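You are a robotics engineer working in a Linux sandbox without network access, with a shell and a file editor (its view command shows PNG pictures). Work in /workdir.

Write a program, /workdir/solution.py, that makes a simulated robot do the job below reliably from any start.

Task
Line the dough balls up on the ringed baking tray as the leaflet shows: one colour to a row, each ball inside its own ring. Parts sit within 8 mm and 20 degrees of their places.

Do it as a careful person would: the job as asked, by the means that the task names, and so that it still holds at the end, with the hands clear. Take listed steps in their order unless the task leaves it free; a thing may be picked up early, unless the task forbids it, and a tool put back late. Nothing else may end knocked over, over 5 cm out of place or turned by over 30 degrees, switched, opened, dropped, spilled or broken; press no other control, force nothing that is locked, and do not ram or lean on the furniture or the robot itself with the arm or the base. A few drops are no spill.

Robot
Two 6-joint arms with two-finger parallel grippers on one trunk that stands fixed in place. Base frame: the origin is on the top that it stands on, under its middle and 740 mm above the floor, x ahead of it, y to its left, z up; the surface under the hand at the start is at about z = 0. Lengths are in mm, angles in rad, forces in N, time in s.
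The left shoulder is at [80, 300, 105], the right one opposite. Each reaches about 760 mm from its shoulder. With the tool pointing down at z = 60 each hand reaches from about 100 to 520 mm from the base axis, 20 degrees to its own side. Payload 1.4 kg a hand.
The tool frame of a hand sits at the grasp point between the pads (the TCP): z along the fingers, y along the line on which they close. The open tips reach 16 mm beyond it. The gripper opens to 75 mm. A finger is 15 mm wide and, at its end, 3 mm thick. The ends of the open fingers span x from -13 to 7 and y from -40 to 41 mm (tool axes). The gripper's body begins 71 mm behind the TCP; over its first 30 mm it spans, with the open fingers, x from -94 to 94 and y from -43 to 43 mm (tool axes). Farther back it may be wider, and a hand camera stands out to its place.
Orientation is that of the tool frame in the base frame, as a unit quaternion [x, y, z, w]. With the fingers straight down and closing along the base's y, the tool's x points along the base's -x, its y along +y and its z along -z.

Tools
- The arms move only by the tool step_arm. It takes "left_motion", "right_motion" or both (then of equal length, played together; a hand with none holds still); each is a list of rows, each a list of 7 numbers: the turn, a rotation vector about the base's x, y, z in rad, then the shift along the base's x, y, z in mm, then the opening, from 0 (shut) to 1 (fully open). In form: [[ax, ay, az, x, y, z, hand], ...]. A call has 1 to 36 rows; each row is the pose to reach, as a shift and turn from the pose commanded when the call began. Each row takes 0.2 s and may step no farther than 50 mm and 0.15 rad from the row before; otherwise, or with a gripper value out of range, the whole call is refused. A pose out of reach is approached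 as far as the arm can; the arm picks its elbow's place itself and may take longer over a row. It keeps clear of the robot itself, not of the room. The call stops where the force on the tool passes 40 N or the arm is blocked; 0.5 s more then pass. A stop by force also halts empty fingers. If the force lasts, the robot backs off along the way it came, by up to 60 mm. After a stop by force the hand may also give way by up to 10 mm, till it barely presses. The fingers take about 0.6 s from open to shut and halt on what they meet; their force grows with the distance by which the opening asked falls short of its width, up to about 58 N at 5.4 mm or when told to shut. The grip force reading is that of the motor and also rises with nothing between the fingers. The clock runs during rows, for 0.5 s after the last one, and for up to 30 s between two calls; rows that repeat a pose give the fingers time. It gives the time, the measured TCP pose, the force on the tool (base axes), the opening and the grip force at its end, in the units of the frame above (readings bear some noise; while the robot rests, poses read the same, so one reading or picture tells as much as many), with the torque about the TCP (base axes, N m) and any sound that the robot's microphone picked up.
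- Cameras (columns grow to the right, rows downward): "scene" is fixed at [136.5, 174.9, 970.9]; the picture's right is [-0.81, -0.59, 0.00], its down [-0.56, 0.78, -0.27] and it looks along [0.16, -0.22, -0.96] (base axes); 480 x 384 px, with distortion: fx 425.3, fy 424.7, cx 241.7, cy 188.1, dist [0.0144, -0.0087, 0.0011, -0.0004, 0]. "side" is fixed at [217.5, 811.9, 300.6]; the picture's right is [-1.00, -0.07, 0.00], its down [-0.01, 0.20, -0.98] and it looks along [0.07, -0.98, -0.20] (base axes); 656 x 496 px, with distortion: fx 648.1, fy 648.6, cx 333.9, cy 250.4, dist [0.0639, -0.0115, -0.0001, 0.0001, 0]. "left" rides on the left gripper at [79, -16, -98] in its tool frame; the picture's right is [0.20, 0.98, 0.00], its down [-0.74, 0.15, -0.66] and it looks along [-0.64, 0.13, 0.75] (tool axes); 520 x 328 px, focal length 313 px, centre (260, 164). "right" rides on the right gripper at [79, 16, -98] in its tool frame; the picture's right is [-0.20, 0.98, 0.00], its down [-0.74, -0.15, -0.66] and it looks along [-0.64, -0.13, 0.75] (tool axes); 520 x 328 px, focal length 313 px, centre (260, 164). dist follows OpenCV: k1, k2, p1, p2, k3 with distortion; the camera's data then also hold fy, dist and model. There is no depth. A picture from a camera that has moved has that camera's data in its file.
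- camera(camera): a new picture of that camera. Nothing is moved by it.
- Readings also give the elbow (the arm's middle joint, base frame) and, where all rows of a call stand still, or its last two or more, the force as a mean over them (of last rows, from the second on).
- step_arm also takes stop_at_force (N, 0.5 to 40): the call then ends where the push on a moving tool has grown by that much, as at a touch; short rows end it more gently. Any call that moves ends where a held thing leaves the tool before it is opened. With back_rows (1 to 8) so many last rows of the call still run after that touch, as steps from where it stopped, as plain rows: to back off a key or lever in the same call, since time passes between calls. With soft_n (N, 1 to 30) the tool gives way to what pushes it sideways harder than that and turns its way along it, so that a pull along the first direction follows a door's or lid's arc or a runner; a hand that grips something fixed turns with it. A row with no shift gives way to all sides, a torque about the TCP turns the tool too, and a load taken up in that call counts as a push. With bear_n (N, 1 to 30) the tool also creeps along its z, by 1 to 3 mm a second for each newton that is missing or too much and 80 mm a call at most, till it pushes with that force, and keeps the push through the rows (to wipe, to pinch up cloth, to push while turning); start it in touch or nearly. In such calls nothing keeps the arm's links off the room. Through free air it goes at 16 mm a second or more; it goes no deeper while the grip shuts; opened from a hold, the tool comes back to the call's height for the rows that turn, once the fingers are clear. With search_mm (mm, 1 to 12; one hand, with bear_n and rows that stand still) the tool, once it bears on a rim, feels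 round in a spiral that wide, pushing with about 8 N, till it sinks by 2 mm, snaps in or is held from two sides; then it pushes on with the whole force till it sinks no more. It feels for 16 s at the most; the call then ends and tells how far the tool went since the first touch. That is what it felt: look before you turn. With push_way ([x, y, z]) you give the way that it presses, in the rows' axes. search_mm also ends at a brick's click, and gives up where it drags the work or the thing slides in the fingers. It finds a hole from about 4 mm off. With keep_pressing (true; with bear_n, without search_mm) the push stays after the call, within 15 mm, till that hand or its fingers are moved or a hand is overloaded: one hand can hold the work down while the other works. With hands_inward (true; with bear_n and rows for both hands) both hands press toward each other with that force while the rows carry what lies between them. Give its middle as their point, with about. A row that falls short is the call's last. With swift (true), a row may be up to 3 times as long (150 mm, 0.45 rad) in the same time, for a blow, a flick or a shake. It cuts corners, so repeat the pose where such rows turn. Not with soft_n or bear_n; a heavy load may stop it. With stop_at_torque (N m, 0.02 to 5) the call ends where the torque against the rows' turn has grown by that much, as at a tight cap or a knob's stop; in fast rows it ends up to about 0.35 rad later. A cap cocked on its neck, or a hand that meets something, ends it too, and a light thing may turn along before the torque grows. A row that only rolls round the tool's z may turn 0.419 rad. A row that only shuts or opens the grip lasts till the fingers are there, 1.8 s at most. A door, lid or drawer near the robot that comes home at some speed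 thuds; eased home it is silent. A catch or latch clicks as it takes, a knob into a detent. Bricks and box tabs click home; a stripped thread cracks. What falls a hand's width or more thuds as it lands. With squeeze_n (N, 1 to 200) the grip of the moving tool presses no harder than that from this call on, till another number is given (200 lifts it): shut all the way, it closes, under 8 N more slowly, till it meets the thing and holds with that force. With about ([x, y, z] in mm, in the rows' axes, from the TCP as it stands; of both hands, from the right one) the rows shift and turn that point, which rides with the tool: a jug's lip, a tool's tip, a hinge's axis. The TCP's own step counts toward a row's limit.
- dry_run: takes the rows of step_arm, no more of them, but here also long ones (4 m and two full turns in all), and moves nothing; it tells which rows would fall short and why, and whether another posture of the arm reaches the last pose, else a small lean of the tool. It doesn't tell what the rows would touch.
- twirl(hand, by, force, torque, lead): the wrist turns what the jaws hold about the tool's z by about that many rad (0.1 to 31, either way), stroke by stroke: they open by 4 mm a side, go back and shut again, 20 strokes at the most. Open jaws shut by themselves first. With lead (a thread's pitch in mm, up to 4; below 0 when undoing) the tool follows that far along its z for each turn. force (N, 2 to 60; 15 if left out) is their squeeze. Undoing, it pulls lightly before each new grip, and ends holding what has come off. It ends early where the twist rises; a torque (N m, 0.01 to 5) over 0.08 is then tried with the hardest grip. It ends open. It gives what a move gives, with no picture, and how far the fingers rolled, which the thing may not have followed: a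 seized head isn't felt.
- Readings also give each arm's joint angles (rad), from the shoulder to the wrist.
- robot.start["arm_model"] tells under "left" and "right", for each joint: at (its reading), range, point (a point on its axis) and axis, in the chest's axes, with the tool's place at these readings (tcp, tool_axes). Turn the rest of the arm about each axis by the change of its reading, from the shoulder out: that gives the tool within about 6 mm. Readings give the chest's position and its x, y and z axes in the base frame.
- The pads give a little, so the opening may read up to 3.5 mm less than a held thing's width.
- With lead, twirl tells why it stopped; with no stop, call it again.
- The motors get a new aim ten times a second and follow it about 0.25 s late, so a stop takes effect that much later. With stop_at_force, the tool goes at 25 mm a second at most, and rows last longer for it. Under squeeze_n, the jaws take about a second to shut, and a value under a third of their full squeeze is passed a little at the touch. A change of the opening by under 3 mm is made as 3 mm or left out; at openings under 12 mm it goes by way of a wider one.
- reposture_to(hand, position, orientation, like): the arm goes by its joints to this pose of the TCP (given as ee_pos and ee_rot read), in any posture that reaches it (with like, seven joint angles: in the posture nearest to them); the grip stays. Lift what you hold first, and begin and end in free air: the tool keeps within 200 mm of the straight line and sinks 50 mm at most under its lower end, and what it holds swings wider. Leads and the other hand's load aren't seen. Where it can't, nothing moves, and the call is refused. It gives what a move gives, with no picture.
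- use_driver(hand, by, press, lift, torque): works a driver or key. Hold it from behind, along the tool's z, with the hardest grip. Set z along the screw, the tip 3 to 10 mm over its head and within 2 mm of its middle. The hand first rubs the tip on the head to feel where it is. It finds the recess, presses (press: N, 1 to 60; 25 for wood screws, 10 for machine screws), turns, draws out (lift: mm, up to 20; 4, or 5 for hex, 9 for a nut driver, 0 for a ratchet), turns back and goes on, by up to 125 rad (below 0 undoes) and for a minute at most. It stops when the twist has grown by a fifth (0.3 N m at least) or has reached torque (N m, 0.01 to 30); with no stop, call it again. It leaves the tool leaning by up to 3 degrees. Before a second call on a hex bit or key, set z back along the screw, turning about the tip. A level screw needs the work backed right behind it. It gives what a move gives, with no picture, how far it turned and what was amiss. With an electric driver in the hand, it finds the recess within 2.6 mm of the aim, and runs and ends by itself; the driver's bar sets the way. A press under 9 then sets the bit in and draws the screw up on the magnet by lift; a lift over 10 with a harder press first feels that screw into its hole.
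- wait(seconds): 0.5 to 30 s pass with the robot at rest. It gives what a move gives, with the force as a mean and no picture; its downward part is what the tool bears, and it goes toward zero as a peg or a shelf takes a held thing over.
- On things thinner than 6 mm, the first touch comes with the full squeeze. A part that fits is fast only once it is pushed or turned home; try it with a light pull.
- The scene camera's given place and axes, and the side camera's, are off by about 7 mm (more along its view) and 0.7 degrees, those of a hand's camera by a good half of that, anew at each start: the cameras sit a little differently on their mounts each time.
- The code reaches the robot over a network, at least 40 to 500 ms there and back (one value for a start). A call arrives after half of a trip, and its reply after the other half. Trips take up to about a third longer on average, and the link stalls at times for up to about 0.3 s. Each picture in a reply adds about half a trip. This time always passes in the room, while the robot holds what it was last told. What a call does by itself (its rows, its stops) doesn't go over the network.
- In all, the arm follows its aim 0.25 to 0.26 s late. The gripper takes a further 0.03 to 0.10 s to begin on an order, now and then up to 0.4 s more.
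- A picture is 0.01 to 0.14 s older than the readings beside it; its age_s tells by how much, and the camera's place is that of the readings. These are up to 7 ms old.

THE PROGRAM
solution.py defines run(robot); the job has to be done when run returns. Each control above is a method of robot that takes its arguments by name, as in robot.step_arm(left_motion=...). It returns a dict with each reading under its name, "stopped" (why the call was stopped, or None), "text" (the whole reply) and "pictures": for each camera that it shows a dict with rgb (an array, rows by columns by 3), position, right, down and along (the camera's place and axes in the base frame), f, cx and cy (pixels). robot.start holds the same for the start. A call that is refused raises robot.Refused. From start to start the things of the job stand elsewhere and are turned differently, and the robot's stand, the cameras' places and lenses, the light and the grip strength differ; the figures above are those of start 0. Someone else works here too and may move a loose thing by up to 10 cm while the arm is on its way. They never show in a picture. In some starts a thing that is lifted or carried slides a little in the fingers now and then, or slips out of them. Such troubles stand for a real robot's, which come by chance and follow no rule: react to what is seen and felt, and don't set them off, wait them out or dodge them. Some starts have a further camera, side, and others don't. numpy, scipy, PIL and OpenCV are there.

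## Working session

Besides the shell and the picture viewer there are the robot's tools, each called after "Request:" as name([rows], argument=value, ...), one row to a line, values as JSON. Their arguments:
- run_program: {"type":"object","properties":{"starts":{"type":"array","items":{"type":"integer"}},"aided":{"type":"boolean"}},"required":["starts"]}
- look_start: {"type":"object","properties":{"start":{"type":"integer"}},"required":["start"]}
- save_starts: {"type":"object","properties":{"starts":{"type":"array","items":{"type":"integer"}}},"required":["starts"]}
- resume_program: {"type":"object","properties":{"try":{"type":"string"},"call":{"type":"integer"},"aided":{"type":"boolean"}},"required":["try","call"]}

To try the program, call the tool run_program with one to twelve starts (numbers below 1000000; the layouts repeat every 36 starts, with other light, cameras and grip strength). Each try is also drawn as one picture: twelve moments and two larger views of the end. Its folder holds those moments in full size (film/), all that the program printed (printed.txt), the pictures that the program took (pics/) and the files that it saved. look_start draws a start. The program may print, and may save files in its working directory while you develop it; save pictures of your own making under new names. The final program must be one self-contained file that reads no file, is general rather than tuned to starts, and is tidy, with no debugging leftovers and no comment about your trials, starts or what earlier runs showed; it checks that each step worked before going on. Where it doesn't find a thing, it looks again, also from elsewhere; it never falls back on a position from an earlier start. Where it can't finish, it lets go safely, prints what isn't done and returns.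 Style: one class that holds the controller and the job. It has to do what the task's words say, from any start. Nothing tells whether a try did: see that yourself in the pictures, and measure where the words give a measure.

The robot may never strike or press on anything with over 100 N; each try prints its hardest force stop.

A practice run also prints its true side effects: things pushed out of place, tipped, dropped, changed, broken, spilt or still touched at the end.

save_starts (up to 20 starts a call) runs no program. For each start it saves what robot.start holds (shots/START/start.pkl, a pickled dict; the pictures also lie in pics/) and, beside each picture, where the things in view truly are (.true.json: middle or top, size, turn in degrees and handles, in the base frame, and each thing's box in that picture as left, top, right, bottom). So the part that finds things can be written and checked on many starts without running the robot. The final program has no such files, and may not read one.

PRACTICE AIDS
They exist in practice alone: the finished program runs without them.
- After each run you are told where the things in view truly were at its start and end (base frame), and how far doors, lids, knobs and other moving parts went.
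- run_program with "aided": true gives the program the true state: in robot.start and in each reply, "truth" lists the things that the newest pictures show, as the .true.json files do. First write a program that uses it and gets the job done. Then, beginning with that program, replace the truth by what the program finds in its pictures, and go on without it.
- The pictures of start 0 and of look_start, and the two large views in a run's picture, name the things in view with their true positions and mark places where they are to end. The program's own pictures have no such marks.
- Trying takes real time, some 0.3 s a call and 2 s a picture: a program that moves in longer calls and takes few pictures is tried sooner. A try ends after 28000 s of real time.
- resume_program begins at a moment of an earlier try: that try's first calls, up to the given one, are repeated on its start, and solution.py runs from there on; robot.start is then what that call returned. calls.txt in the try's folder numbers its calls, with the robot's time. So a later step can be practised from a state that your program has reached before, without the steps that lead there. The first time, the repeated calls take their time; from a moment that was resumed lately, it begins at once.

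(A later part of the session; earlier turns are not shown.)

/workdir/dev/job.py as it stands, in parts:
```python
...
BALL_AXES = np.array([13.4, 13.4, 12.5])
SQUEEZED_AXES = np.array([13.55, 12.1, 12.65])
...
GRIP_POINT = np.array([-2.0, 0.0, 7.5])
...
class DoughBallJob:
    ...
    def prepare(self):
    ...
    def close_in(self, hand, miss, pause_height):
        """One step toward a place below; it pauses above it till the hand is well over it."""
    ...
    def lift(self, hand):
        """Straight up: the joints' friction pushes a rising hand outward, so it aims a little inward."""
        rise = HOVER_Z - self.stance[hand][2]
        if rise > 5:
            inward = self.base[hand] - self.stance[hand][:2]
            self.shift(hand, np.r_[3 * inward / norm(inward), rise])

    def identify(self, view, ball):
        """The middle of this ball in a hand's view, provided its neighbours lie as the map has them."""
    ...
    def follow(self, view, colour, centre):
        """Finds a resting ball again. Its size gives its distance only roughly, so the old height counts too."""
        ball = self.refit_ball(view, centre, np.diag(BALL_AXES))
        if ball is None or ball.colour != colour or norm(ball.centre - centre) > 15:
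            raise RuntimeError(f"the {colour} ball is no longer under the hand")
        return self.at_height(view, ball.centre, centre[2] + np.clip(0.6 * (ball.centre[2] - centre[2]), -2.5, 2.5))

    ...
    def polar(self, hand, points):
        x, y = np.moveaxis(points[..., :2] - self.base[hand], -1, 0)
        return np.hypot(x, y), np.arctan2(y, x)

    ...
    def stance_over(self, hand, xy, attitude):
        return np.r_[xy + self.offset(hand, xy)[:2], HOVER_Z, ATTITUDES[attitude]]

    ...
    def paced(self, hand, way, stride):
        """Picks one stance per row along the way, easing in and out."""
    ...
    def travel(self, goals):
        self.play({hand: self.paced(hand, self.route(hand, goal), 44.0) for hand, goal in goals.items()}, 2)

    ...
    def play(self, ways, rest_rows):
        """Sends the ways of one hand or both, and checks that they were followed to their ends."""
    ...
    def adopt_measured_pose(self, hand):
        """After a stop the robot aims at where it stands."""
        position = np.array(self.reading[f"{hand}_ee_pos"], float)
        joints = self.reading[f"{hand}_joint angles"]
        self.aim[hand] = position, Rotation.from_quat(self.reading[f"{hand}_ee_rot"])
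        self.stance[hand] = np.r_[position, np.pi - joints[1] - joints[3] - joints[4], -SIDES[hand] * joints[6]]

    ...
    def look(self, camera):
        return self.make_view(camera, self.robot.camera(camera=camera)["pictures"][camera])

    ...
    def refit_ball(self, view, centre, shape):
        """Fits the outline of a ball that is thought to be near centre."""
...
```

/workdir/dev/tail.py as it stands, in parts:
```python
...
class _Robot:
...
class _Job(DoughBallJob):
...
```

```bash
cd /workdir; cat > dev/tail2.py <<'E'

def run(robot):
    r=_Robot(robot); J=_Job(r); J.prepare()
    h=J.active
    def go(ws,wig=0,**k):
        t0=r.t; n=len(ws)
        rows=[[0.,0.,0.,0.,0.,wig*((n-1-i)%2)]+[w/75] for i,w in enumerate(ws)]
        J.reading=r.step_arm(**{h+'_motion':rows},**k)
        if J.reading['stopped']: J.adopt_measured_pose(h)
        return '%.1f/%.1f%s'%(J.reading[h+'_grip_width'],J.reading[h+'_grasp_force'],'!' if J.reading['stopped'] else ''), r.t-t0
    plans=[('mv_ramp',list(np.linspace(36.5,25,4))+[25]*4,0.6,{}),
           ('mv_step',[25]*6,0.6,{}),
           ('slow1',list(np.arange(34,24.9,-1.))+[25],0,{}),
           ('mv_slow',list(np.arange(34,24.9,-.6))+[25]*2,0.6,{}),
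           ('shut1',[0],0,dict(squeeze_n=1)),
           ('sq2_24',[24],0,dict(squeeze_n=2)),
           ]
    balls=iter(sorted(J.balls,key=lambda b:abs(J.polar(h,b.xy)[0]-280)))
    def nextball():
        ball=next(balls); J.lift(h)
        J.travel({h:J.stance_over(h,ball.xy,26)}); v=J.look(h); c=J.identify(v,ball)
        for _ in range(2):
            J.close_in(h,c-v.tcp-v.turn.apply(GRIP_POINT),20.); v=J.look(h); c=J.follow(v,ball.colour,c)
        return c,norm(J.last.centre-v.position),J.last.roundness
    try:
      c,r0,q0=nextball()
      for name,ws,wig,k in plans:
        out=[]; broke=0; T=[]
        for rep in range(30):
            s,dt=go(ws,wig,**k); f=J.reading[h+'_grasp_force']; w=J.reading[h+'_grip_width']; out.append(s); T.append(dt); go([38],0,squeeze_n=200) if k else go([38])
            if f<0.35 or w<22.5 or rep==29:
                v=J.look(h); b=J.refit_ball(v,c,np.diag(BALL_AXES))
                if b is None or b.roundness<q0-.17 or norm(b.centre-v.position)-r0>4:
                    out.append('BROKE(%.1fs)'%dt); broke+=1; c,r0,q0=nextball()
                    if broke==2: break
        print(name,'%.1fs'%np.median(T),' '.join(out))
    except StopIteration: print('no balls',name,' '.join(out))
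E
cat dev/job.py dev/tail.py dev/tail2.py > solution.py
```

```text
(no output)
```

Request:
run_program(starts=[15,8], aided=true)

```text
start 15: the program ran to its end; ended at 632 s after 348 calls; force stops 0; side effects: plain broken; plain broken; plain broken; plain broken; pandan broken; mocha broken; picture: runs/013_start15/film.png
truly, at the start (base frame, mm): ringed baking tray middle [243.0, 524.0, 14.0], turned 168.0 degrees; chilled dough ball middle [232.0, 224.0, 16.0], turned -13.0 degrees; chilled dough ball middle [354.0, 276.0, 16.0], turned 84.0 degrees; chilled dough ball middle [286.0, 157.0, 16.0], turned 130.0 degrees; chilled dough ball middle [345.0, 155.0, 16.0], turned -137.0 degrees; chilled dough ball middle [287.0, 220.0, 16.0], turned -92.0 degrees; chilled dough ball middle [405.0, 90.0, 16.0], turned -3.0 degrees; chilled dough ball middle [350.0, 216.0, 16.0], turned -160.0 degrees; chilled dough ball middle [344.0, 94.0, 16.0], turned -110.0 degrees; chilled dough ball middle [289.0, 282.0, 16.0], turned -173.0 degrees; chilled dough ball middle [224.0, 99.0, 16.0], turned -111.0 degrees; chilled dough ball middle [229.0, 158.0, 16.0], turned -89.0 degrees; chilled dough ball middle [285.0, 94.0, 16.0], turned -69.0 degrees; chilled dough ball middle [408.0, 214.0, 16.0], turned -19.0 degrees; chilled dough ball middle [234.0, 285.0, 16.0], turned 175.0 degrees; chilled dough ball middle [410.0, 277.0, 16.0], turned -45.0 degrees
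truly, at the end (base frame, mm): ringed baking tray middle [243.0, 524.0, 14.0], turned 168.0 degrees; chilled dough ball middle [232.0, 224.0, 16.0], turned -13.0 degrees; chilled dough ball middle [353.0, 277.0, 16.0], turned 84.0 degrees; chilled dough ball middle [286.0, 157.0, 16.0], turned 131.0 degrees; chilled dough ball middle [344.0, 155.0, 16.0], turned -137.0 degrees; chilled dough ball middle [287.0, 221.0, 16.0], turned -92.0 degrees; chilled dough ball middle [404.0, 90.0, 16.0], turned -3.0 degrees; chilled dough ball middle [352.0, 215.0, 16.0], turned -160.0 degrees; chilled dough ball middle [343.0, 94.0, 16.0], turned -111.0 degrees; chilled dough ball middle [289.0, 282.0, 16.0], turned -173.0 degrees; chilled dough ball middle [224.0, 100.0, 16.0], turned -111.0 degrees; chilled dough ball middle [229.0, 158.0, 16.0], turned -89.0 degrees; chilled dough ball middle [287.0, 93.0, 16.0], turned -74.0 degrees; chilled dough ball middle [407.0, 214.0, 16.0], turned -19.0 degrees; chilled dough ball middle [233.0, 285.0, 16.0], turned 175.0 degrees; chilled dough ball middle [407.0, 276.0, 16.0], turned -46.0 degrees
mv_ramp 2.2s 25.2/1.5 24.9/0.1 BROKE(2.7s) 25.2/1.4! 25.2/1.8 24.9/1.3! 25.2/1.4! 25.2/1.3 23.8/1.8! 24.9/1.2! 25.2/0.7 23.2/2.5! 23.8/2.5! 24.9/0.9! 25.2/1.0 25.2/1.0 23.8/2.6! 24.9/1.6! 25.2/1.1 23.5/3.3! 24.9/1.6! 25.2/1.8 25.2/1.1 23.8/2.5! 25.2/1.2! 21.6/4.4! BROKE(2.2s)
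mv_step 2.4s 25.2/1.0 25.2/1.0 23.5/2.5 23.5/2.3 23.5/2.2 23.5/2.4 23.5/2.5 24.6/0.9! 24.9/1.1! 24.9/1.1 25.2/1.1 23.2/2.1 23.5/2.2 23.5/2.0 24.9/0.9 24.9/1.0! 25.2/0.8 25.2/1.1 23.5/2.3 23.5/2.1 23.5/1.9 23.5/2.0 24.6/0.9 24.9/0.7! 24.9/0.4! 25.2/0.7 23.5/2.2 23.5/2.5 23.5/2.0 23.5/2.2
slow1 3.3s 23.5/2.4 24.6/1.0 26.6/0.0 26.6/0.0 24.9/0.5! 25.2/1.2 25.2/0.7 23.5/2.0 23.5/2.1 23.5/2.3 23.5/2.1 24.6/0.6! 24.9/0.4! 24.9/1.2 25.2/1.0 25.2/0.0 BROKE(4.1s) 23.5/2.4 24.9/1.3! 24.9/1.1! 24.4/1.3 23.5/2.0 23.8/1.9 24.9/1.4! 25.2/0.9 25.2/0.1 BROKE(3.6s)
mv_slow 5.1s 24.4/0.2 24.9/1.3! 25.2/0.9 19.0/4.6! BROKE(4.2s) 25.2/0.2 25.2/0.1 BROKE(5.3s)
shut1 2.0s 24.4/0.7 24.6/1.0 24.9/1.4 24.9/0.7 25.2/0.3 23.5/1.6 23.8/1.5 24.9/9.5 25.5/0.4 24.9/0.3 23.5/7.4 24.6/0.4 24.9/0.2 23.0/4.5 24.6/1.0 24.9/0.2 23.0/5.8 23.8/1.5 23.5/7.8 23.8/1.3 24.9/0.8 25.2/0.4 25.2/0.3 25.2/0.3 23.5/1.4 25.8/0.9 23.5/1.1 23.8/1.3 22.4/2.9 25.5/0.9
sq2_24 2.1s 17.4/16.6! BROKE(3.0s) 24.1/0.7 21.8/3.9! 24.9/0.7 24.9/1.0 24.9/0.5 24.9/0.8 24.6/0.8 23.2/1.9! 24.1/2.9! 24.1/3.5! 22.1/0.8 BROKE(1.9s)

start 8: the program ran to its end; ended at 671 s after 393 calls; force stops 0; side effects: plain broken; plain broken; pandan broken; pandan broken; pandan broken; pandan broken; picture: runs/013_start8/film.png
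truly, at the start (base frame, mm): ringed baking tray middle [250.0, 66.0, 14.0], turned -12.0 degrees; chilled dough ball middle [222.0, -213.0, 16.0], turned -20.0 degrees; chilled dough ball middle [349.0, -175.0, 16.0], turned 76.0 degrees; chilled dough ball middle [267.0, -286.0, 16.0], turned 123.0 degrees; chilled dough ball middle [325.0, -295.0, 16.0], turned -144.0 degrees; chilled dough ball middle [276.0, -223.0, 16.0], turned -99.0 degrees; chilled dough ball middle [376.0, -367.0, 16.0], turned -10.0 degrees; chilled dough ball middle [338.0, -235.0, 16.0], turned -168.0 degrees; chilled dough ball middle [317.0, -355.0, 16.0], turned -118.0 degrees; chilled dough ball middle [286.0, -162.0, 16.0], turned 180.0 degrees; chilled dough ball middle [198.0, -335.0, 16.0], turned -118.0 degrees; chilled dough ball middle [211.0, -278.0, 16.0], turned -96.0 degrees; chilled dough ball middle [258.0, -348.0, 16.0], turned -76.0 degrees; chilled dough ball middle [395.0, -244.0, 16.0], turned -26.0 degrees; chilled dough ball middle [231.0, -153.0, 16.0], turned 168.0 degrees; chilled dough ball middle [405.0, -182.0, 16.0], turned -52.0 degrees
truly, at the end (base frame, mm): ringed baking tray middle [250.0, 66.0, 14.0], turned -12.0 degrees; chilled dough ball middle [221.0, -213.0, 16.0], turned -20.0 degrees; chilled dough ball middle [352.0, -175.0, 16.0], turned 80.0 degrees; chilled dough ball middle [267.0, -286.0, 16.0], turned 123.0 degrees; chilled dough ball middle [327.0, -294.0, 16.0], turned -149.0 degrees; chilled dough ball middle [276.0, -223.0, 16.0], turned -99.0 degrees; chilled dough ball middle [377.0, -368.0, 16.0], turned -9.0 degrees; chilled dough ball middle [340.0, -234.0, 16.0], turned -166.0 degrees; chilled dough ball middle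 [316.0, -356.0, 16.0], turned -117.0 degrees; chilled dough ball middle [286.0, -162.0, 16.0], turned 179.0 degrees; chilled dough ball middle [197.0, -336.0, 16.0], turned -118.0 degrees; chilled dough ball middle [210.0, -278.0, 16.0], turned -96.0 degrees; chilled dough ball middle [258.0, -348.0, 16.0], turned -76.0 degrees; chilled dough ball middle [394.0, -245.0, 16.0], turned -26.0 degrees; chilled dough ball middle [231.0, -153.0, 16.0], turned 167.0 degrees; chilled dough ball middle [404.0, -184.0, 16.0], turned -54.0 degrees
mv_ramp 2.3s 25.1/1.0 25.5/1.1 23.2/2.3 23.2/2.1 24.3/1.0 23.2/2.7 23.2/2.5 23.9/3.6 24.7/0.0 BROKE(2.6s) 25.1/1.4! 25.1/0.9 23.2/3.3! 23.9/1.9! 25.1/1.7! 25.1/1.0 23.2/2.8! 23.6/2.5! 25.1/1.0! 25.1/1.4 23.2/2.9! 23.9/1.9! 25.1/2.0! 25.1/0.8 23.2/3.1! 23.9/2.2! 25.1/1.7! 25.1/0.9 25.5/0.8 23.6/2.8! 25.1/1.2!
mv_step 2.4s 25.1/1.2 24.7/0.0! BROKE(1.2s) 24.7/0.6 25.1/1.1! 25.1/1.0 25.5/1.0 23.2/2.5 23.6/2.2 23.2/2.9 23.2/2.5 23.2/2.1 23.6/1.9 23.2/2.1 25.1/0.0 BROKE(2.9s)
slow1 3.1s 23.6/1.9! 23.6/2.7 23.6/2.2 24.7/1.6! 24.3/1.8 24.7/1.5! 23.9/2.1 24.3/2.3 23.6/2.6! 25.1/1.5! 25.1/1.0! 25.5/1.8! 25.5/0.0 BROKE(3.2s) 23.6/2.9! 24.7/1.5! 25.1/1.1! 25.5/1.4 23.6/2.7! 24.7/2.1! 25.1/1.3! 25.5/0.8 23.6/3.1! 25.1/0.8! 25.1/1.7 24.3/2.2! 24.7/1.7! 25.1/2.0! 25.1/0.9 22.4/4.3! 23.6/2.1!
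mv_slow 4.5s 25.1/1.3! 25.1/1.4! 25.5/0.8 22.4/3.8! 24.7/0.3 25.1/0.7! 25.1/0.7 23.2/3.0! 25.5/0.9 24.7/1.4 25.1/0.9 23.2/3.7! 22.4/4.5! 22.4/4.2! 22.4/3.6! 19.4/19.8 BROKE(5.2s) 25.5/1.0 25.5/12.8 24.7/0.0 BROKE(4.4s)
shut1 1.8s 23.9/1.6 25.1/0.5 25.1/0.7 24.7/17.4 24.7/0.9 25.1/0.9 25.1/1.2 25.1/0.5 23.2/5.6 24.7/1.0 25.8/0.2 22.8/5.3 23.6/1.3 24.7/1.2 25.1/0.5 25.8/0.6 22.8/5.3 23.6/1.8 23.2/6.8 23.6/1.5 24.7/0.5 25.8/0.7 25.1/1.2 22.8/4.5 24.7/1.2 21.7/6.0 24.7/1.0 22.8/6.1 23.6/1.7 24.7/0.7
sq2_24 1.8s 23.6/2.7 23.6/1.4! 23.6/9.4 23.2/0.1 BROKE(1.6s) 24.3/1.3 22.0/3.3! 23.2/1.6 23.2/11.0 24.3/11.0 23.2/7.5 23.2/2.6! 21.7/3.5! 25.1/1.1 22.0/3.0! 23.6/7.2 24.3/12.7 24.7/0.8 23.9/12.3 23.6/8.6 23.6/1.7! 24.3/13.4 25.1/1.3 21.7/2.8! 25.1/0.6 23.6/8.5 24.7/0.8 23.2/2.2 21.7/3.6! 23.2/1.6 23.6/1.3
```

```bash
cd /workdir; cat > dev/tail2.py <<'E'

def run(robot):
    r=_Robot(robot); J=_Job(r); J.prepare()
    h=J.active
    def fmt(): return '%.1f/%.1f%s'%(J.reading[h+'_grip_width'],J.reading[h+'_grasp_force'],'!' if J.reading['stopped'] else '')
    def go(ws,wig=0,**k):
        t0=r.t; n=len(ws)
        rows=[[0.,0.,0.,0.,0.,wig*((n-i)%2)]+[w/75] for i,w in enumerate(ws)]
        J.reading=r.step_arm(**{h+'_motion':rows},**k)
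        if J.reading['stopped']: J.adopt_measured_pose(h)
        return fmt()+'(%.1f)'%(r.t-t0)
    def wait():
        J.reading=r.wait(seconds=0.5); return fmt()
    for name,ws in (('.5',np.arange(40,33,-.5)),('1.2',np.arange(40,24,-1.2)),('2',np.arange(40,22,-2.)),('2.8',np.arange(44,22,-2.8)),('up1.2',np.arange(24,38,1.2))):
        print(name,' '.join('%.1f>%s'%(w,go([w])) for w in ws))
    print(J.reading['text'][:600])
    out=[]
    for i in range(12):
        go([75]); out.append(go([25],0.5)+' '+wait())
    print('far',' | '.join(out))
    out=[]
    for i in range(10):
        go([46],squeeze_n=200); out.append(go([0],0.5,squeeze_n=1)+' '+wait())
    print('free shut1',' | '.join(out)); go([46],squeeze_n=200)
    balls=iter(sorted(J.balls,key=lambda b:abs(J.polar(h,b.xy)[0]-280)))
    def nextball():
        ball=next(balls); J.lift(h)
        J.travel({h:J.stance_over(h,ball.xy,26)}); v=J.look(h); c=J.identify(v,ball)
        for _ in range(2):
            J.close_in(h,c-v.tcp-v.turn.apply(GRIP_POINT),20.); v=J.look(h); c=J.follow(v,ball.colour,c)
    for sq in (1,1.5,2):
        nextball()
        for rep in range(4):
            print(sq,go([0],squeeze_n=sq),'wait',*[wait() for _ in range(4)],'rows',*[go([0,0],0.5) for _ in range(5)],'open',go([46],squeeze_n=200))
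    print(J.reading['text'][:600])
E
cat dev/job.py dev/tail.py dev/tail2.py > solution.py
```

```text
(no output)
```

Request:
run_program(starts=[15], aided=true)

```text
start 15: the program crashed; ended at 370 s after 234 calls; force stops 0; side effects: none; picture: runs/014_start15/film.png
truly, at the start (base frame, mm): ringed baking tray middle [243.0, 524.0, 14.0], turned 168.0 degrees; chilled dough ball middle [232.0, 224.0, 16.0], turned -13.0 degrees; chilled dough ball middle [354.0, 276.0, 16.0], turned 84.0 degrees; chilled dough ball middle [286.0, 157.0, 16.0], turned 130.0 degrees; chilled dough ball middle [345.0, 155.0, 16.0], turned -137.0 degrees; chilled dough ball middle [287.0, 220.0, 16.0], turned -92.0 degrees; chilled dough ball middle [405.0, 90.0, 16.0], turned -3.0 degrees; chilled dough ball middle [350.0, 216.0, 16.0], turned -160.0 degrees; chilled dough ball middle [344.0, 94.0, 16.0], turned -110.0 degrees; chilled dough ball middle [289.0, 282.0, 16.0], turned -173.0 degrees; chilled dough ball middle [224.0, 99.0, 16.0], turned -111.0 degrees; chilled dough ball middle [229.0, 158.0, 16.0], turned -89.0 degrees; chilled dough ball middle [285.0, 94.0, 16.0], turned -69.0 degrees; chilled dough ball middle [408.0, 214.0, 16.0], turned -19.0 degrees; chilled dough ball middle [234.0, 285.0, 16.0], turned 175.0 degrees; chilled dough ball middle [410.0, 277.0, 16.0], turned -45.0 degrees
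truly, at the end (base frame, mm): ringed baking tray middle [243.0, 524.0, 14.0], turned 168.0 degrees; chilled dough ball middle [232.0, 224.0, 16.0], turned -13.0 degrees; chilled dough ball middle [356.0, 275.0, 16.0], turned 84.0 degrees; chilled dough ball middle [286.0, 157.0, 16.0], turned 130.0 degrees; chilled dough ball middle [345.0, 155.0, 16.0], turned -137.0 degrees; chilled dough ball middle [287.0, 220.0, 16.0], turned -92.0 degrees; chilled dough ball middle [405.0, 90.0, 16.0], turned -3.0 degrees; chilled dough ball middle [353.0, 215.0, 16.0], turned -161.0 degrees; chilled dough ball middle [344.0, 94.0, 16.0], turned -110.0 degrees; chilled dough ball middle [289.0, 282.0, 16.0], turned -173.0 degrees; chilled dough ball middle [224.0, 99.0, 16.0], turned -111.0 degrees; chilled dough ball middle [229.0, 158.0, 16.0], turned -89.0 degrees; chilled dough ball middle [285.0, 94.0, 16.0], turned -69.0 degrees; chilled dough ball middle [408.0, 214.0, 16.0], turned -19.0 degrees; chilled dough ball middle [234.0, 285.0, 16.0], turned 175.0 degrees; chilled dough ball middle [410.0, 277.0, 16.0], turned -45.0 degrees
0.1 | 25.2/0.0(1.3) 25.2/0.0 | 24.9/0.0(1.5) 24.9/0.1 | 24.9/0.0(1.6) 24.9/0.1 | 25.5/0.0(1.5) 25.5/0.1 | 25.2/0.0(1.5) 25.2/0.1
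free shut1 0.8/0.0(3.8) 0.8/0.0 | 0.0/0.1(3.8) 0.0/0.0 | 0.0/0.1(3.8) 0.0/0.1 | 0.0/41.3(3.8) 0.0/40.7 | 0.0/40.9(3.8) 0.0/40.6 | 1.1/0.1(3.8) 1.1/0.1 | 0.0/24.4(3.7) 0.0/24.7 | 0.0/41.0(3.8) 0.0/40.9 | 0.0/40.7(3.7) 0.0/41.0 | 0.6/0.1(3.8) 0.6/0.0
1 24.4/1.9(3.2) wait 24.4/1.6 24.4/1.4 24.4/1.1 24.4/0.9 rows 24.4/1.4(1.3) 24.4/1.7(1.4) 24.4/1.3(1.3) 24.4/1.2(1.4) 24.4/1.6(1.4) open 46.5/0.1(1.3)
1 24.6/0.9(2.6) wait 24.6/1.0 24.6/1.4 24.6/1.5 24.6/1.4 rows 24.6/1.1(1.4) 24.6/0.5(1.4) 24.6/1.3(1.3) 24.6/1.4(1.4) 24.6/1.6(1.3) open 45.6/0.0(1.4)
1 24.1/1.7(2.5) wait 24.1/1.6 24.1/1.5 24.1/1.6 24.1/1.3 rows 24.1/2.1(1.4) 24.1/1.9(1.3) 24.1/1.9(1.4) 24.1/1.9(1.3) 24.1/1.4(1.4) open 46.2/0.1(1.4)
1 24.4/0.9(2.5) wait 24.4/1.7 24.4/1.2 24.4/1.1 24.4/2.0 rows 24.4/1.6(1.4) 24.4/1.8(1.4) 24.4/1.3(1.3) 24.4/1.6(1.4) 24.4/1.2(1.3) open 46.2/0.0(1.4)
1.5 24.6/1.5(3.2) wait 24.6/2.1 24.6/1.6 24.6/1.4 24.6/1.5 rows 24.6/1.6(1.4) 24.6/1.7(1.3) 24.6/1.1(1.4) 24.6/1.4(1.3) 24.6/1.8(1.4) open 45.6/0.0(1.3)
1.5 23.8/4.9(2.4) wait 23.2/3.3 23.2/3.2 23.2/2.9 23.2/3.2 rows 23.2/3.1(1.4) 23.2/3.0(1.3) 23.2/2.9(1.5) 23.2/3.5(1.3) 23.2/3.0(1.4) open 46.2/0.0(1.4)
1.5 24.6/1.3(2.5) wait 24.6/1.8 24.6/1.6 24.6/1.5 24.6/1.9 rows 24.6/1.9(1.4) 24.6/1.3(1.4) 24.6/2.1(1.4) 24.6/1.8(1.3) 24.6/1.4(1.3) open 45.6/0.1(1.4)
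1.5 23.5/4.8(2.4) wait 23.2/2.7 23.2/3.4 23.2/3.1 23.2/2.5 rows 23.2/2.5(1.3) 23.2/3.4(1.4) 23.2/2.6(1.4) 23.2/3.2(1.3) 23.2/2.9(1.4) open 46.2/0.0(1.3)
Traceback (most recent call last):
  File "solution.py", line 1050, in run
    nextball()
    ~~~~~~~~^^
  File "solution.py", line 1045, in nextball
    ball=next(balls); J.lift(h)
                      ~~~~~~^^^
  File "solution.py", line 239, in lift
    self.shift(hand, np.r_[3 * inward / norm(inward), rise])
    ~~~~~~~~~~^^^^^^^^^^^^^^^^^^^^^^^^^^^^^^^^^^^^^^^^^^^^^^
  File "solution.py", line 640, in shift
    self.play({hand: self.paced(hand, way, 14.0)}, 2)
    ~~~~~~~~~^^^^^^^^^^^^^^^^^^^^^^^^^^^^^^^^^^^^^^^^
  File "solution.py", line 696, in play
    raise RuntimeError(f"the move was cut short ({fault})")
RuntimeError: the move was cut short (the hand lags far behind)
```

```bash
cd /workdir; head -c 4500 runs/014_start15/printed.txt
```

```text
.5 40.0>40.0/0.0(2.0) 39.5>40.0/0.1(1.2) 39.0>40.0/0.0(1.2) 38.5>40.0/0.1(1.1) 38.0>37.0/0.1(1.2) 37.5>37.0/0.0(1.1) 37.0>37.0/0.1(1.2) 36.5>37.0/0.1(1.1) 36.0>37.0/0.1(1.2) 35.5>37.0/0.0(1.1) 35.0>33.9/0.0(1.2) 34.5>33.9/0.1(1.2) 34.0>33.9/0.0(1.1) 33.5>33.9/0.1(1.2)
1.2 40.0>40.0/0.0(1.3) 38.8>40.0/0.1(1.2) 37.6>37.0/0.0(1.2) 36.4>37.0/0.0(1.2) 35.2>33.9/0.0(1.1) 34.0>33.9/0.1(1.2) 32.8>33.9/0.0(1.1) 31.6>31.1/0.0(1.7) 30.4>31.1/0.0(1.1) 29.2>28.0/0.1(1.2) 28.0>28.0/0.1(1.2) 26.8>28.0/0.1(1.1) 25.6>24.9/0.1(1.2) 24.4>24.9/0.1(1.2)
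2 40.0>40.0/0.1(1.3) 38.0>37.0/0.1(1.7) 36.0>37.0/0.0(1.1) 34.0>33.9/0.1(1.7) 32.0>31.1/0.1(1.7) 30.0>31.1/0.1(1.1) 28.0>28.0/0.1(1.2) 26.0>24.9/0.0(1.7) 24.0>24.9/0.0(1.1)
2.8 44.0>44.0/0.0(1.4) 41.2>40.9/0.1(1.6) 38.4>38.1/0.0(1.7) 35.6>35.0/0.0(1.2) 32.8>31.9/0.0(1.7) 30.0>29.1/0.1(1.1) 27.2>29.1/0.0(1.2) 24.4>24.1/0.0(1.3)
up1.2 24.0>24.1/0.0(1.2) 25.2>24.1/0.1(1.1) 26.4>26.9/0.0(1.7) 27.6>26.9/0.0(1.2) 28.8>30.0/0.1(1.7) 30.0>30.0/0.0(1.1) 31.2>30.0/0.0(1.2) 32.4>33.0/0.0(1.6) 33.6>33.0/0.2(1.2) 34.8>36.1/0.0(1.7) 36.0>36.1/0.0(1.1) 37.2>36.1/0.0(1.2)
t: 91.7
left_ee_pos: [246.7, 210.5, 110.9]
left_ee_rot: [0.224, 0.975, -0.001, -0.002]
left_contact_force: [-0.4, -0.2, 0.8]
left_mean force: [-0.38, -0.2, 0.63]
left_ft_torque: [-0.02, 0.03, 0.0]
left_grip_width: 36.1
left_grasp_force: 0.0
left_joint angles: [0.445, -0.075, 0.0, 1.955, 1.265, 1.567, -0.007]
left_elbow: [60.0, 299.8, 368.1]
right_ee_pos: [-207.7, -571.6, 200.1]
right_ee_rot: [0.908, 0.379, -0.164, 0.069]
right_contact_force: [0.6, -0.3, -0.6]
right_mean force: [0.2, 0.06, 0.01]
right_ft_torque: [0.01, 0.03, 0.01]
right_grip_width: 75.0
right_grasp_force: 0.1
right_joint angles
far 24.4/0.1(1.6) 24.4/0.0 | 25.2/0.1(1.3) 25.2/0.1 | 25.2/0.2(1.4) 25.2/0.1 | 25.2/0.0(1.5) 25.2/0.0 | 24.9/0.1(1.5) 24.9/0.0 | 24.6/0.0(1.4) 24.6/0.1 | 25.2/0.0(1.5) 25.2/0.1 | 25.2/0.0(1.3) 25.2/0.0 | 24.9/0.0(1.5) 24.9/0.1 | 24.9/0.0(1.6) 24.9/0.1 | 25.5/0.0(1.5) 25.5/0.1 | 25.2/0.0(1.5) 25.2/0.1
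free shut1 0.8/0.0(3.8) 0.8/0.0 | 0.0/0.1(3.8) 0.0/0.0 | 0.0/0.1(3.8) 0.0/0.1 | 0.0/41.3(3.8) 0.0/40.7 | 0.0/40.9(3.8) 0.0/40.6 | 1.1/0.1(3.8) 1.1/0.1 | 0.0/24.4(3.7) 0.0/24.7 | 0.0/41.0(3.8) 0.0/40.9 | 0.0/40.7(3.7) 0.0/41.0 | 0.6/0.1(3.8) 0.6/0.0
1 24.4/1.9(3.2) wait 24.4/1.6 24.4/1.4 24.4/1.1 24.4/0.9 rows 24.4/1.4(1.3) 24.4/1.7(1.4) 24.4/1.3(1.3) 24.4/1.2(1.4) 24.4/1.6(1.4) open 46.5/0.1(1.3)
1 24.6/0.9(2.6) wait 24.6/1.0 24.6/1.4 24.6/1.5 24.6/1.4 rows 24.6/1.1(1.4) 24.6/0.5(1.4) 24.6/1.3(1.3) 24.6/1.4(1.4) 24.6/1.6(1.3) open 45.6/0.0(1.4)
1 24.1/1.7(2.5) wait 24.1/1.6 24.1/1.5 24.1/1.6 24.1/1.3 rows 24.1/2.1(1.4) 24.1/1.9(1.3) 24.1/1.9(1.4) 24.1/1.9(1.3) 24.1/1.4(1.4) open 46.2/0.1(1.4)
1 24.4/0.9(2.5) wait 24.4/1.7 24.4/1.2 24.4/1.1 24.4/2.0 rows 24.4/1.6(1.4) 24.4/1.8(1.4) 24.4/1.3(1.3) 24.4/1.6(1.4) 24.4/1.2(1.3) open 46.2/0.0(1.4)
1.5 24.6/1.5(3.2) wait 24.6/2.1 24.6/1.6 24.6/1.4 24.6/1.5 rows 24.6/1.6(1.4) 24.6/1.7(1.3) 24.6/1.1(1.4) 24.6/1.4(1.3) 24.6/1.8(1.4) open 45.6/0.0(1.3)
1.5 23.8/4.9(2.4) wait 23.2/3.3 23.2/3.2 23.2/2.9 23.2/3.2 rows 23.2/3.1(1.4) 23.2/3.0(1.3) 23.2/2.9(1.5) 23.2/3.5(1.3) 23.2/3.0(1.4) open 46.2/0.0(1.4)
1.5 24.6/1.3(2.5) wait 24.6/1.8 24.6/1.6 24.6/1.5 24.6/1.9 rows 24.6/1.9(1.4) 24.6/1.3(1.4) 24.6/2.1(1.4) 24.6/1.8(1.3) 24.6/1.4(1.3) open 45.6/0.1(1.4)
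1.5 23.5/4.8(2.4) wait 23.2/2.7 23.2/3.4 23.2/3.1 23.2/2.5 rows 23.2/2.5(1.3) 23.2/3.4(1.4) 23.2/2.6(1.4) 23.2/3.2(1.3) 23.2/2.9(1.4) open 46.2/0.0(1.3)
Traceback (most recent call last):
  File "solution.py", line 1050, in run
    nextball()
    ~~~~~~~~^^
  File "solution.py", line 1045, in nextball
    ball=next(balls); J.lift(h)
                      ~~~~~~^^^
  File "solution.py", line 239, in lift
    self.shift(hand, np.r_[3 * inward / norm(inward), rise])
    ~~~~~~~~~~^^^^^^^^^^^^^^^^^^^^^^^^^^^^^^^^^^^^^^^^^^^^^^
  File "solution.py", line 640, in shift
    self.play({hand: self.paced(hand, way, 14.0)}, 2)
    ~~~~~~~~~^^^^^^^^^^^^^^^^^^^^^^^^^^^^^^^^^^^^^^^^
  File "solution.py", line 696, in play
    raise RuntimeError(f"the move was cut short ({fault})")
RuntimeError: the move was cut short (the hand lags far behind)
```

```bash
cd /workdir; cat > dev/tail2.py <<'E'

def run(robot):
    r=_Robot(robot); J=_Job(r); J.prepare()
    h=J.active
    def fmt(): return '%.1f/%.1f%s'%(J.reading[h+'_grip_width'],J.reading[h+'_grasp_force'],'!' if J.reading['stopped'] else '')
    def go(ws,**k):
        t0=r.t
        J.reading=r.step_arm(**{h+'_motion':[[0.]*6+[w/75] for w in ws]},**k)
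        if J.reading['stopped']: J.adopt_measured_pose(h)
        return fmt(),r.t-t0
    balls=iter(sorted(J.balls,key=lambda b:abs(J.polar(h,b.xy)[0]-280)))
    def nextball():
        ball=next(balls); J.lift(h)
        J.travel({h:J.stance_over(h,ball.xy,26)}); v=J.look(h); c=J.identify(v,ball)
        for _ in range(2):
            J.close_in(h,c-v.tcp-v.turn.apply(GRIP_POINT),20.); v=J.look(h); c=J.follow(v,ball.colour,c)
        return c,norm(J.last.centre-v.position),J.last.roundness
    f=open('cycles.txt','w')
    for name,opn in (('a46',46),('b38',38),('c46',46),('d33',33),('e46',46)):
        c,r0,q0=nextball(); go([opn]); W=[]; br=[]; O=[]
        for rep in range(36):
            s,dt=go([0]*6,squeeze_n=1); w=J.reading[h+'_grip_width']; W.append(w); s2,_=go([opn,opn]); O.append(J.reading[h+'_grip_width'])
            print(name,s,'%.1f'%dt,s2,file=f)
            if w<22 or rep==35:
                v=J.look(h); b=J.refit_ball(v,c,np.diag(BALL_AXES))
                if b is None or b.roundness<q0-.17 or norm(b.centre-v.position)-r0>4:
                    br.append(rep); c,r0,q0=nextball(); go([opn])
        print(name,'broke',br,'w',np.sort(W)[[0,1,2,4,9,18,27,34,35]],'open',min(O),max(O))
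E
cat dev/job.py dev/tail.py dev/tail2.py > solution.py
```

```text
(no output)
```

Request:
run_program(starts=[15,8], aided=true)

```text
start 15: the program ran to its end; ended at 1059 s after 487 calls; force stops 0; side effects: plain broken; pandan broken; mocha broken; mocha broken; picture: runs/015_start15/film.png
truly, at the start (base frame, mm): ringed baking tray middle [243.0, 524.0, 14.0], turned 168.0 degrees; chilled dough ball middle [232.0, 224.0, 16.0], turned -13.0 degrees; chilled dough ball middle [354.0, 276.0, 16.0], turned 84.0 degrees; chilled dough ball middle [286.0, 157.0, 16.0], turned 130.0 degrees; chilled dough ball middle [345.0, 155.0, 16.0], turned -137.0 degrees; chilled dough ball middle [287.0, 220.0, 16.0], turned -92.0 degrees; chilled dough ball middle [405.0, 90.0, 16.0], turned -3.0 degrees; chilled dough ball middle [350.0, 216.0, 16.0], turned -160.0 degrees; chilled dough ball middle [344.0, 94.0, 16.0], turned -110.0 degrees; chilled dough ball middle [289.0, 282.0, 16.0], turned -173.0 degrees; chilled dough ball middle [224.0, 99.0, 16.0], turned -111.0 degrees; chilled dough ball middle [229.0, 158.0, 16.0], turned -89.0 degrees; chilled dough ball middle [285.0, 94.0, 16.0], turned -69.0 degrees; chilled dough ball middle [408.0, 214.0, 16.0], turned -19.0 degrees; chilled dough ball middle [234.0, 285.0, 16.0], turned 175.0 degrees; chilled dough ball middle [410.0, 277.0, 16.0], turned -45.0 degrees
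truly, at the end (base frame, mm): ringed baking tray middle [243.0, 524.0, 14.0], turned 168.0 degrees; chilled dough ball middle [226.0, 220.0, 16.0], turned -14.0 degrees; chilled dough ball middle [348.0, 273.0, 16.0], turned 85.0 degrees; chilled dough ball middle [281.0, 152.0, 16.0], turned 130.0 degrees; chilled dough ball middle [339.0, 150.0, 16.0], turned -138.0 degrees; chilled dough ball middle [285.0, 216.0, 16.0], turned -94.0 degrees; chilled dough ball middle [398.0, 85.0, 16.0], turned -4.0 degrees; chilled dough ball middle [345.0, 211.0, 16.0], turned -161.0 degrees; chilled dough ball middle [338.0, 90.0, 16.0], turned -113.0 degrees; chilled dough ball middle [285.0, 278.0, 16.0], turned -174.0 degrees; chilled dough ball middle [220.0, 96.0, 16.0], turned -114.0 degrees; chilled dough ball middle [224.0, 153.0, 16.0], turned -90.0 degrees; chilled dough ball middle [278.0, 90.0, 16.0], turned -69.0 degrees; chilled dough ball middle [401.0, 210.0, 16.0], turned -16.0 degrees; chilled dough ball middle [229.0, 281.0, 16.0], turned 174.0 degrees; chilled dough ball middle [405.0, 271.0, 16.0], turned -47.0 degrees
a46 broke [] w [23.8 23.8 23.8 24.1 24.1 24.4 24.9 25.5 25.5] open 45.4 46.5
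b38 broke [3, 10, 27] w [18.8 20.2 21.6 21.6 23.  24.9 25.5 25.8 25.8] open 37.5 38.6
c46 broke [30] w [19.9 20.4 20.4 21.  23.8 24.1 24.4 24.6 24.9] open 45.4 46.5
d33 broke [22] w [19.6 22.1 22.1 22.4 22.4 23.5 23.8 24.4 24.6] open 32.5 33.6
e46 broke [16, 23] w [18.2 20.4 21.3 23.8 24.1 24.4 24.6 25.5 25.5] open 45.4 46.5

start 8: the program crashed; ended at 570 s after 277 calls; force stops 0; side effects: plain broken; pandan broken; pandan broken; pandan broken; picture: runs/015_start8/film.png
truly, at the start (base frame, mm): ringed baking tray middle [250.0, 66.0, 14.0], turned -12.0 degrees; chilled dough ball middle [222.0, -213.0, 16.0], turned -20.0 degrees; chilled dough ball middle [349.0, -175.0, 16.0], turned 76.0 degrees; chilled dough ball middle [267.0, -286.0, 16.0], turned 123.0 degrees; chilled dough ball middle [325.0, -295.0, 16.0], turned -144.0 degrees; chilled dough ball middle [276.0, -223.0, 16.0], turned -99.0 degrees; chilled dough ball middle [376.0, -367.0, 16.0], turned -10.0 degrees; chilled dough ball middle [338.0, -235.0, 16.0], turned -168.0 degrees; chilled dough ball middle [317.0, -355.0, 16.0], turned -118.0 degrees; chilled dough ball middle [286.0, -162.0, 16.0], turned 180.0 degrees; chilled dough ball middle [198.0, -335.0, 16.0], turned -118.0 degrees; chilled dough ball middle [211.0, -278.0, 16.0], turned -96.0 degrees; chilled dough ball middle [258.0, -348.0, 16.0], turned -76.0 degrees; chilled dough ball middle [395.0, -244.0, 16.0], turned -26.0 degrees; chilled dough ball middle [231.0, -153.0, 16.0], turned 168.0 degrees; chilled dough ball middle [405.0, -182.0, 16.0], turned -52.0 degrees
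truly, at the end (base frame, mm): ringed baking tray middle [250.0, 66.0, 14.0], turned -12.0 degrees; chilled dough ball middle [204.0, -191.0, 16.0], turned -16.0 degrees; chilled dough ball middle [334.0, -150.0, 16.0], turned 79.0 degrees; chilled dough ball middle [252.0, -262.0, 16.0], turned 127.0 degrees; chilled dough ball middle [310.0, -270.0, 16.0], turned -143.0 degrees; chilled dough ball middle [259.0, -200.0, 16.0], turned -103.0 degrees; chilled dough ball middle [364.0, -338.0, 16.0], turned -7.0 degrees; chilled dough ball middle [324.0, -209.0, 16.0], turned -162.0 degrees; chilled dough ball middle [305.0, -328.0, 16.0], turned -115.0 degrees; chilled dough ball middle [282.0, -162.0, 16.0], turned 178.0 degrees; chilled dough ball middle [184.0, -313.0, 16.0], turned -115.0 degrees; chilled dough ball middle [194.0, -255.0, 16.0], turned -99.0 degrees; chilled dough ball middle [245.0, -324.0, 16.0], turned -74.0 degrees; chilled dough ball middle [378.0, -216.0, 16.0], turned -22.0 degrees; chilled dough ball middle [212.0, -132.0, 16.0], turned 173.0 degrees; chilled dough ball middle [388.0, -156.0, 16.0], turned -49.0 degrees
a46 broke [] w [21.3 22.  23.9 23.9 23.9 24.3 24.7 25.1 25.5] open 45.6 46.4
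b38 broke [10, 26, 28] w [17.9 18.2 20.1 21.7 22.8 25.1 25.1 25.5 25.8] open 37.6 38.4
Traceback (most recent call last):
  File "solution.py", line 1045, in run
    br.append(rep); c,r0,q0=nextball(); go([opn])
                            ~~~~~~~~^^
  File "solution.py", line 1032, in nextball
    J.travel({h:J.stance_over(h,ball.xy,26)}); v=J.look(h); c=J.identify(v,ball)
                                                              ~~~~~~~~~~^^^^^^^^
  File "solution.py", line 247, in identify
    raise RuntimeError(f"the {ball.colour} ball is no longer where it was")
RuntimeError: the brown ball is no longer where it was
```

```bash
cd /workdir; for d in 015_start15 015_start8; do awk '{if($1!=p){printf "\n%s: ",$1; p=$1}; printf "%s(%s) ",$2,$3}' runs/$d/cycles.txt; echo; done
```

```text
a46: 24.4/1.5(3.6) 25.5/1.1(3.6) 24.6/1.4(3.6) 24.9/0.8(3.7) 24.1/2.0(3.6) 24.4/1.1(3.5) 24.6/1.6(3.5) 24.9/1.9(3.4) 24.1/1.6(3.6) 25.2/1.2(3.6) 24.6/1.0(3.6) 24.9/1.5(3.5) 24.1/1.6(3.5) 24.4/1.3(3.8) 24.6/1.3(3.5) 24.9/1.5(3.4) 24.9/0.9(3.6) 24.4/1.3(3.6) 24.4/0.9(3.6) 23.8/1.3(3.6) 24.1/1.5(3.6) 25.2/1.0(3.5) 25.5/0.7(3.4) 24.6/1.6(3.6) 24.1/1.6(3.7) 24.4/1.3(3.6) 24.4/1.1(3.6) 23.8/1.5(3.6) 24.1/1.9(3.6) 25.2/0.8(3.4) 24.4/1.7(3.5) 24.1/1.8(3.5) 24.1/1.4(3.5) 24.4/1.1(3.7) 23.8/1.8(3.6) 24.9/0.9(3.4) 
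b38: 23.5/2.8(2.8) 25.5/0.4(3.0) 24.9/1.9(3.0) 20.2/12.4(3.6) 21.8/4.7(2.8) 24.9/0.7(3.7) 21.6/5.5(2.9) 25.5/0.3(3.7) 25.5/0.8(3.0) 25.8/0.5(3.0) 18.8/17.4(3.6) 23.0/2.7(2.8) 25.2/1.1(3.0) 23.0/3.0(3.0) 25.2/1.2(3.0) 25.2/1.0(2.9) 23.0/2.6(2.9) 21.6/5.2(2.9) 24.9/1.4(3.7) 24.9/1.0(2.9) 25.2/0.6(2.9) 25.5/0.1(3.0) 25.5/0.9(2.9) 25.5/1.3(3.0) 25.8/0.3(2.7) 21.6/5.7(3.0) 24.9/1.1(3.7) 21.6/5.5(3.0) 24.4/2.0(2.8) 25.8/0.8(2.8) 24.9/1.6(3.0) 25.2/1.2(2.9) 25.2/1.4(3.0) 25.5/0.2(3.0) 25.8/0.6(3.0) 24.9/1.4(2.9) 
c46: 24.1/1.3(3.6) 24.4/1.3(3.5) 21.3/4.5(3.9) 21.0/5.7(4.3) 24.4/1.5(4.2) 24.4/1.2(3.5) 24.6/1.1(3.6) 23.8/1.8(3.6) 24.1/1.1(3.8) 24.4/1.0(3.6) 24.4/0.8(3.6) 24.4/0.8(3.5) 23.8/1.8(3.6) 24.1/0.9(3.6) 21.6/4.3(4.1) 23.8/1.7(4.2) 24.9/0.8(3.5) 24.1/1.5(3.6) 24.4/1.0(3.6) 24.4/0.4(3.5) 23.8/1.6(3.6) 24.1/0.7(3.6) 20.4/10.9(4.3) 22.7/2.2(4.5) 23.8/1.4(3.6) 20.4/5.1(3.5) 22.7/1.8(4.2) 23.8/0.8(3.6) 23.8/1.0(3.5) 20.4/5.1(3.5) 19.9/4.4(4.7) 24.4/1.2(3.5) 24.4/0.5(3.5) 24.6/0.7(3.6) 24.1/1.7(3.5) 24.1/1.3(3.5) 
d33: 23.5/1.5(2.7) 23.8/1.2(2.8) 22.4/2.9(2.6) 23.8/1.6(2.7) 22.4/3.1(2.5) 24.6/1.0(2.7) 22.4/2.7(2.6) 23.5/1.5(2.8) 22.4/3.4(2.5) 23.5/1.9(2.8) 22.4/3.4(2.5) 23.5/1.9(2.7) 23.8/1.4(2.6) 23.5/2.0(2.5) 23.8/1.6(2.7) 22.4/3.3(2.6) 23.5/1.8(2.9) 22.4/3.4(2.5) 23.5/1.6(2.7) 22.1/4.4(2.6) 23.5/1.8(2.5) 23.8/1.6(2.7) 19.6/13.3(3.1) 23.5/1.4(2.8) 23.8/2.1(2.7) 22.1/3.7(2.6) 23.5/2.3(2.8) 23.8/1.7(2.8) 22.1/3.8(2.6) 24.4/1.4(2.7) 23.5/1.1(2.8) 23.8/1.8(2.8) 23.2/2.0(2.8) 24.4/1.2(2.6) 23.8/1.4(2.8) 23.2/2.2(2.6) 
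e46: 24.4/1.9(3.5) 24.6/1.2(3.6) 24.1/1.6(3.5) 25.2/1.0(3.7) 24.4/1.8(3.6) 25.5/1.3(3.6) 25.5/0.4(3.3) 24.6/1.4(3.5) 24.9/1.4(3.6) 24.1/1.5(3.6) 25.2/0.3(3.4) 25.2/1.2(3.6) 25.2/0.4(3.6) 25.2/0.9(3.6) 24.4/1.4(3.5) 20.4/1.9(4.1) 18.2/11.4(4.7) 24.1/1.4(3.5) 24.4/1.3(3.5) 24.6/1.1(3.5) 23.8/2.0(3.6) 24.1/1.0(3.5) 21.3/5.2(3.5) 21.3/3.4(4.2) 24.4/0.8(3.6) 24.4/1.3(3.5) 23.8/0.9(3.6) 24.1/2.2(3.6) 24.4/1.2(3.6) 24.4/0.6(3.6) 24.6/0.8(3.8) 23.8/2.1(3.6) 24.1/1.3(3.6) 24.4/1.4(3.5) 24.4/0.9(3.5) 24.6/1.0(3.6) 

a46: 24.3/1.3(3.5) 23.9/1.5(3.4) 23.9/1.4(3.4) 24.3/1.2(3.4) 24.3/0.9(3.4) 23.9/2.2(3.4) 25.1/1.2(3.4) 24.3/0.9(3.4) 24.3/1.0(3.4) 23.9/1.4(3.3) 25.1/1.0(3.2) 24.3/1.6(3.4) 24.3/1.3(3.3) 24.7/1.3(3.4) 23.9/2.0(3.4) 24.3/1.4(3.4) 25.5/1.0(3.2) 24.3/1.1(3.5) 24.7/0.9(3.3) 23.9/2.2(3.4) 24.3/1.5(3.3) 24.3/1.6(3.4) 21.3/5.6(3.4) 22.0/3.9(3.7) 23.9/1.3(3.4) 24.3/1.5(3.4) 24.3/0.2(3.3) 24.7/0.8(3.4) 24.7/0.7(3.3) 25.1/0.7(3.2) 25.1/0.9(3.2) 24.3/0.9(3.4) 24.3/1.3(3.3) 23.9/1.4(3.5) 23.9/1.7(3.4) 24.3/1.3(3.4) 
b38: 22.0/4.7(2.5) 25.5/1.5(2.8) 25.5/0.9(2.8) 24.7/1.6(2.8) 25.1/1.5(2.7) 25.5/1.6(2.8) 25.5/0.9(2.8) 25.5/0.7(2.8) 25.8/0.6(2.6) 25.1/1.4(2.8) 20.1/16.2(3.1) 23.9/1.8(2.8) 25.1/1.6(2.7) 25.1/0.6(2.8) 25.1/0.7(2.8) 21.7/4.6(2.8) 25.1/1.0(3.1) 25.1/0.6(2.9) 25.1/0.2(2.7) 22.8/3.5(2.6) 25.1/0.6(2.7) 22.4/3.1(2.8) 24.7/1.5(2.8) 22.4/3.4(2.7) 21.3/4.9(3.4) 21.7/3.9(3.2) 17.9/15.1(3.8) 23.2/3.1(2.6) 18.2/2.5(3.3) 23.9/2.0(2.9) 25.1/1.1(2.8) 25.5/0.8(2.8) 25.5/1.4(2.7) 24.7/2.1(3.0) 25.1/1.4(2.8) 25.1/1.0(2.8) 
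c46: 24.3/1.7(3.4) 25.5/0.9(3.4) 25.5/0.8(3.5) 30.4/0.9(6.7) 25.5/0.8(3.4) 25.5/0.5(3.2) 25.1/0.9(3.4) 25.1/0.8(3.3) 24.7/1.5(3.4) 24.7/1.4(3.4) 24.7/1.1(3.4) 25.1/1.1(3.3) 24.7/0.6(3.4) 23.9/1.6(3.4) 25.1/1.1(3.4) 24.3/1.4(3.4) 34.2/0.7(6.7) 25.5/0.5(3.2) 25.1/1.3(3.4) 25.1/1.2(3.5) 25.1/1.2(3.3) 25.1/0.8(3.4) 24.7/1.0(3.2) 24.3/1.0(3.3) 24.3/1.7(3.2) 25.5/0.9(3.2) 19.8/2.9(3.6) 24.7/0.7(3.8) 23.6/1.7(3.6) 24.3/0.7(3.5) 24.3/1.6(3.4) 20.1/17.1(3.7) 
```

```bash
cd /workdir; cat > dev/tail2.py <<'E'

def run(robot):
    r=_Robot(robot); J=_Job(r); J.prepare()
    h=J.active
    def fmt(): return '%.1f/%.1f%s'%(J.reading[h+'_grip_width'],J.reading[h+'_grasp_force'],'!' if J.reading['stopped'] else '')
    def go(ws,**k):
        J.width[h]=ws[-1]
        J.reading=r.step_arm(**{h+'_motion':[[0.]*6+[w/75] for w in ws]},**k)
        if J.reading['stopped']: J.adopt_measured_pose(h)
        return fmt()
    def shift(step,stride=14.):
        way = J.stance[h] + np.linspace(0, 1, 10)[:, None] * np.r_[step, 0, 0]
        try: J.play({h: J.paced(h, way, stride)}, 2)
        except RuntimeError as e: print('  ',str(e)[:110])
    balls=iter(sorted(J.balls,key=lambda b:abs(J.polar(h,b.xy)[0]-280)))
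    tool=lambda v,c:v.turn.inv().apply(c-v.tcp)
    for w,e in ((25,0),(25,1),(25,-2),(25,2),(25,3),(24,0),(24,1.5),(25.8,0),(25.8,-2),(25,-4)):
        ball=next(balls); J.lift(h)
        J.travel({h:J.stance_over(h,ball.xy,26)}); go([w,w]); v=J.look(h); c=J.identify(v,ball); out=[]
        for rep in range(2):
            for k in range(4):
                miss=c-v.tcp-v.turn.apply([-2,e+.5,29])
                m=v.turn.inv().apply(miss)
                if abs(m[1])<.6 and abs(m[0])<2 and abs(m[2])<2.5: break
                shift(miss*(1 if norm(miss)>5 else .8)); v=J.look(h); c=J.follow(v,ball.colour,c)
            t0=tool(v,c); s0=fmt(); f0=np.array(J.reading[h+'_contact_force'])
            shift(v.turn.apply([0,0,t0[2]-7.5]),5.); s1=fmt(); f1=np.array(J.reading[h+'_contact_force'])-f0
            v=J.look(h); b=J.refit_ball(v,v.tcp+v.turn.apply([-2,0,7.5]),v.turn.as_matrix()*SQUEEZED_AXES); t1=tool(v,b.centre)
            shift([0,0,25.]); s2=fmt(); v=J.look(h); b=J.refit_ball(v,v.tcp+v.turn.apply([-2,0,7.5]),v.turn.as_matrix()*SQUEEZED_AXES); t2=tool(v,b.centre) if b else np.zeros(3)
            shift([0,0,-24.]); go([40,40]); shift([0,0,22.]); go([w,w]); v=J.look(h); c0=c; c=J.follow(v,ball.colour,c)
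            print(w,e,ball.colour[0],'k',k,t0.round(1),s0,'>',t1.round(1),s1,'Fz %.1f'%f1[2],'up',t2.round(1),s2,'after',(J.last.centre-c0).round(1),'%.2f'%J.last.roundness)
    J.lift(h)
    f=open('cycles.txt','w')
    for rep in range(3):
        ball=next(balls); J.lift(h); J.width[h]=46
        J.travel({h:J.stance_over(h,ball.xy,31)}); v=J.look(h); c=J.identify(v,ball)
        for _ in range(2):
            J.close_in(h,c-v.tcp-v.turn.apply(GRIP_POINT),20.); v=J.look(h); c=J.follow(v,ball.colour,c)
        r0=norm(J.last.centre-v.position); out=[]
        for k in range(15):
            go([70]); out.append(go([25,25]))
        go([46]); v=J.look(h); b=J.refit_ball(v,c,np.diag(BALL_AXES)); print('far','%.0f %.2f'%(norm(b.centre-v.position)-r0,b.roundness),*out)
    J.lift(h)
E
cat dev/job.py dev/tail.py dev/tail2.py > solution.py
```

```text
(no output)
```

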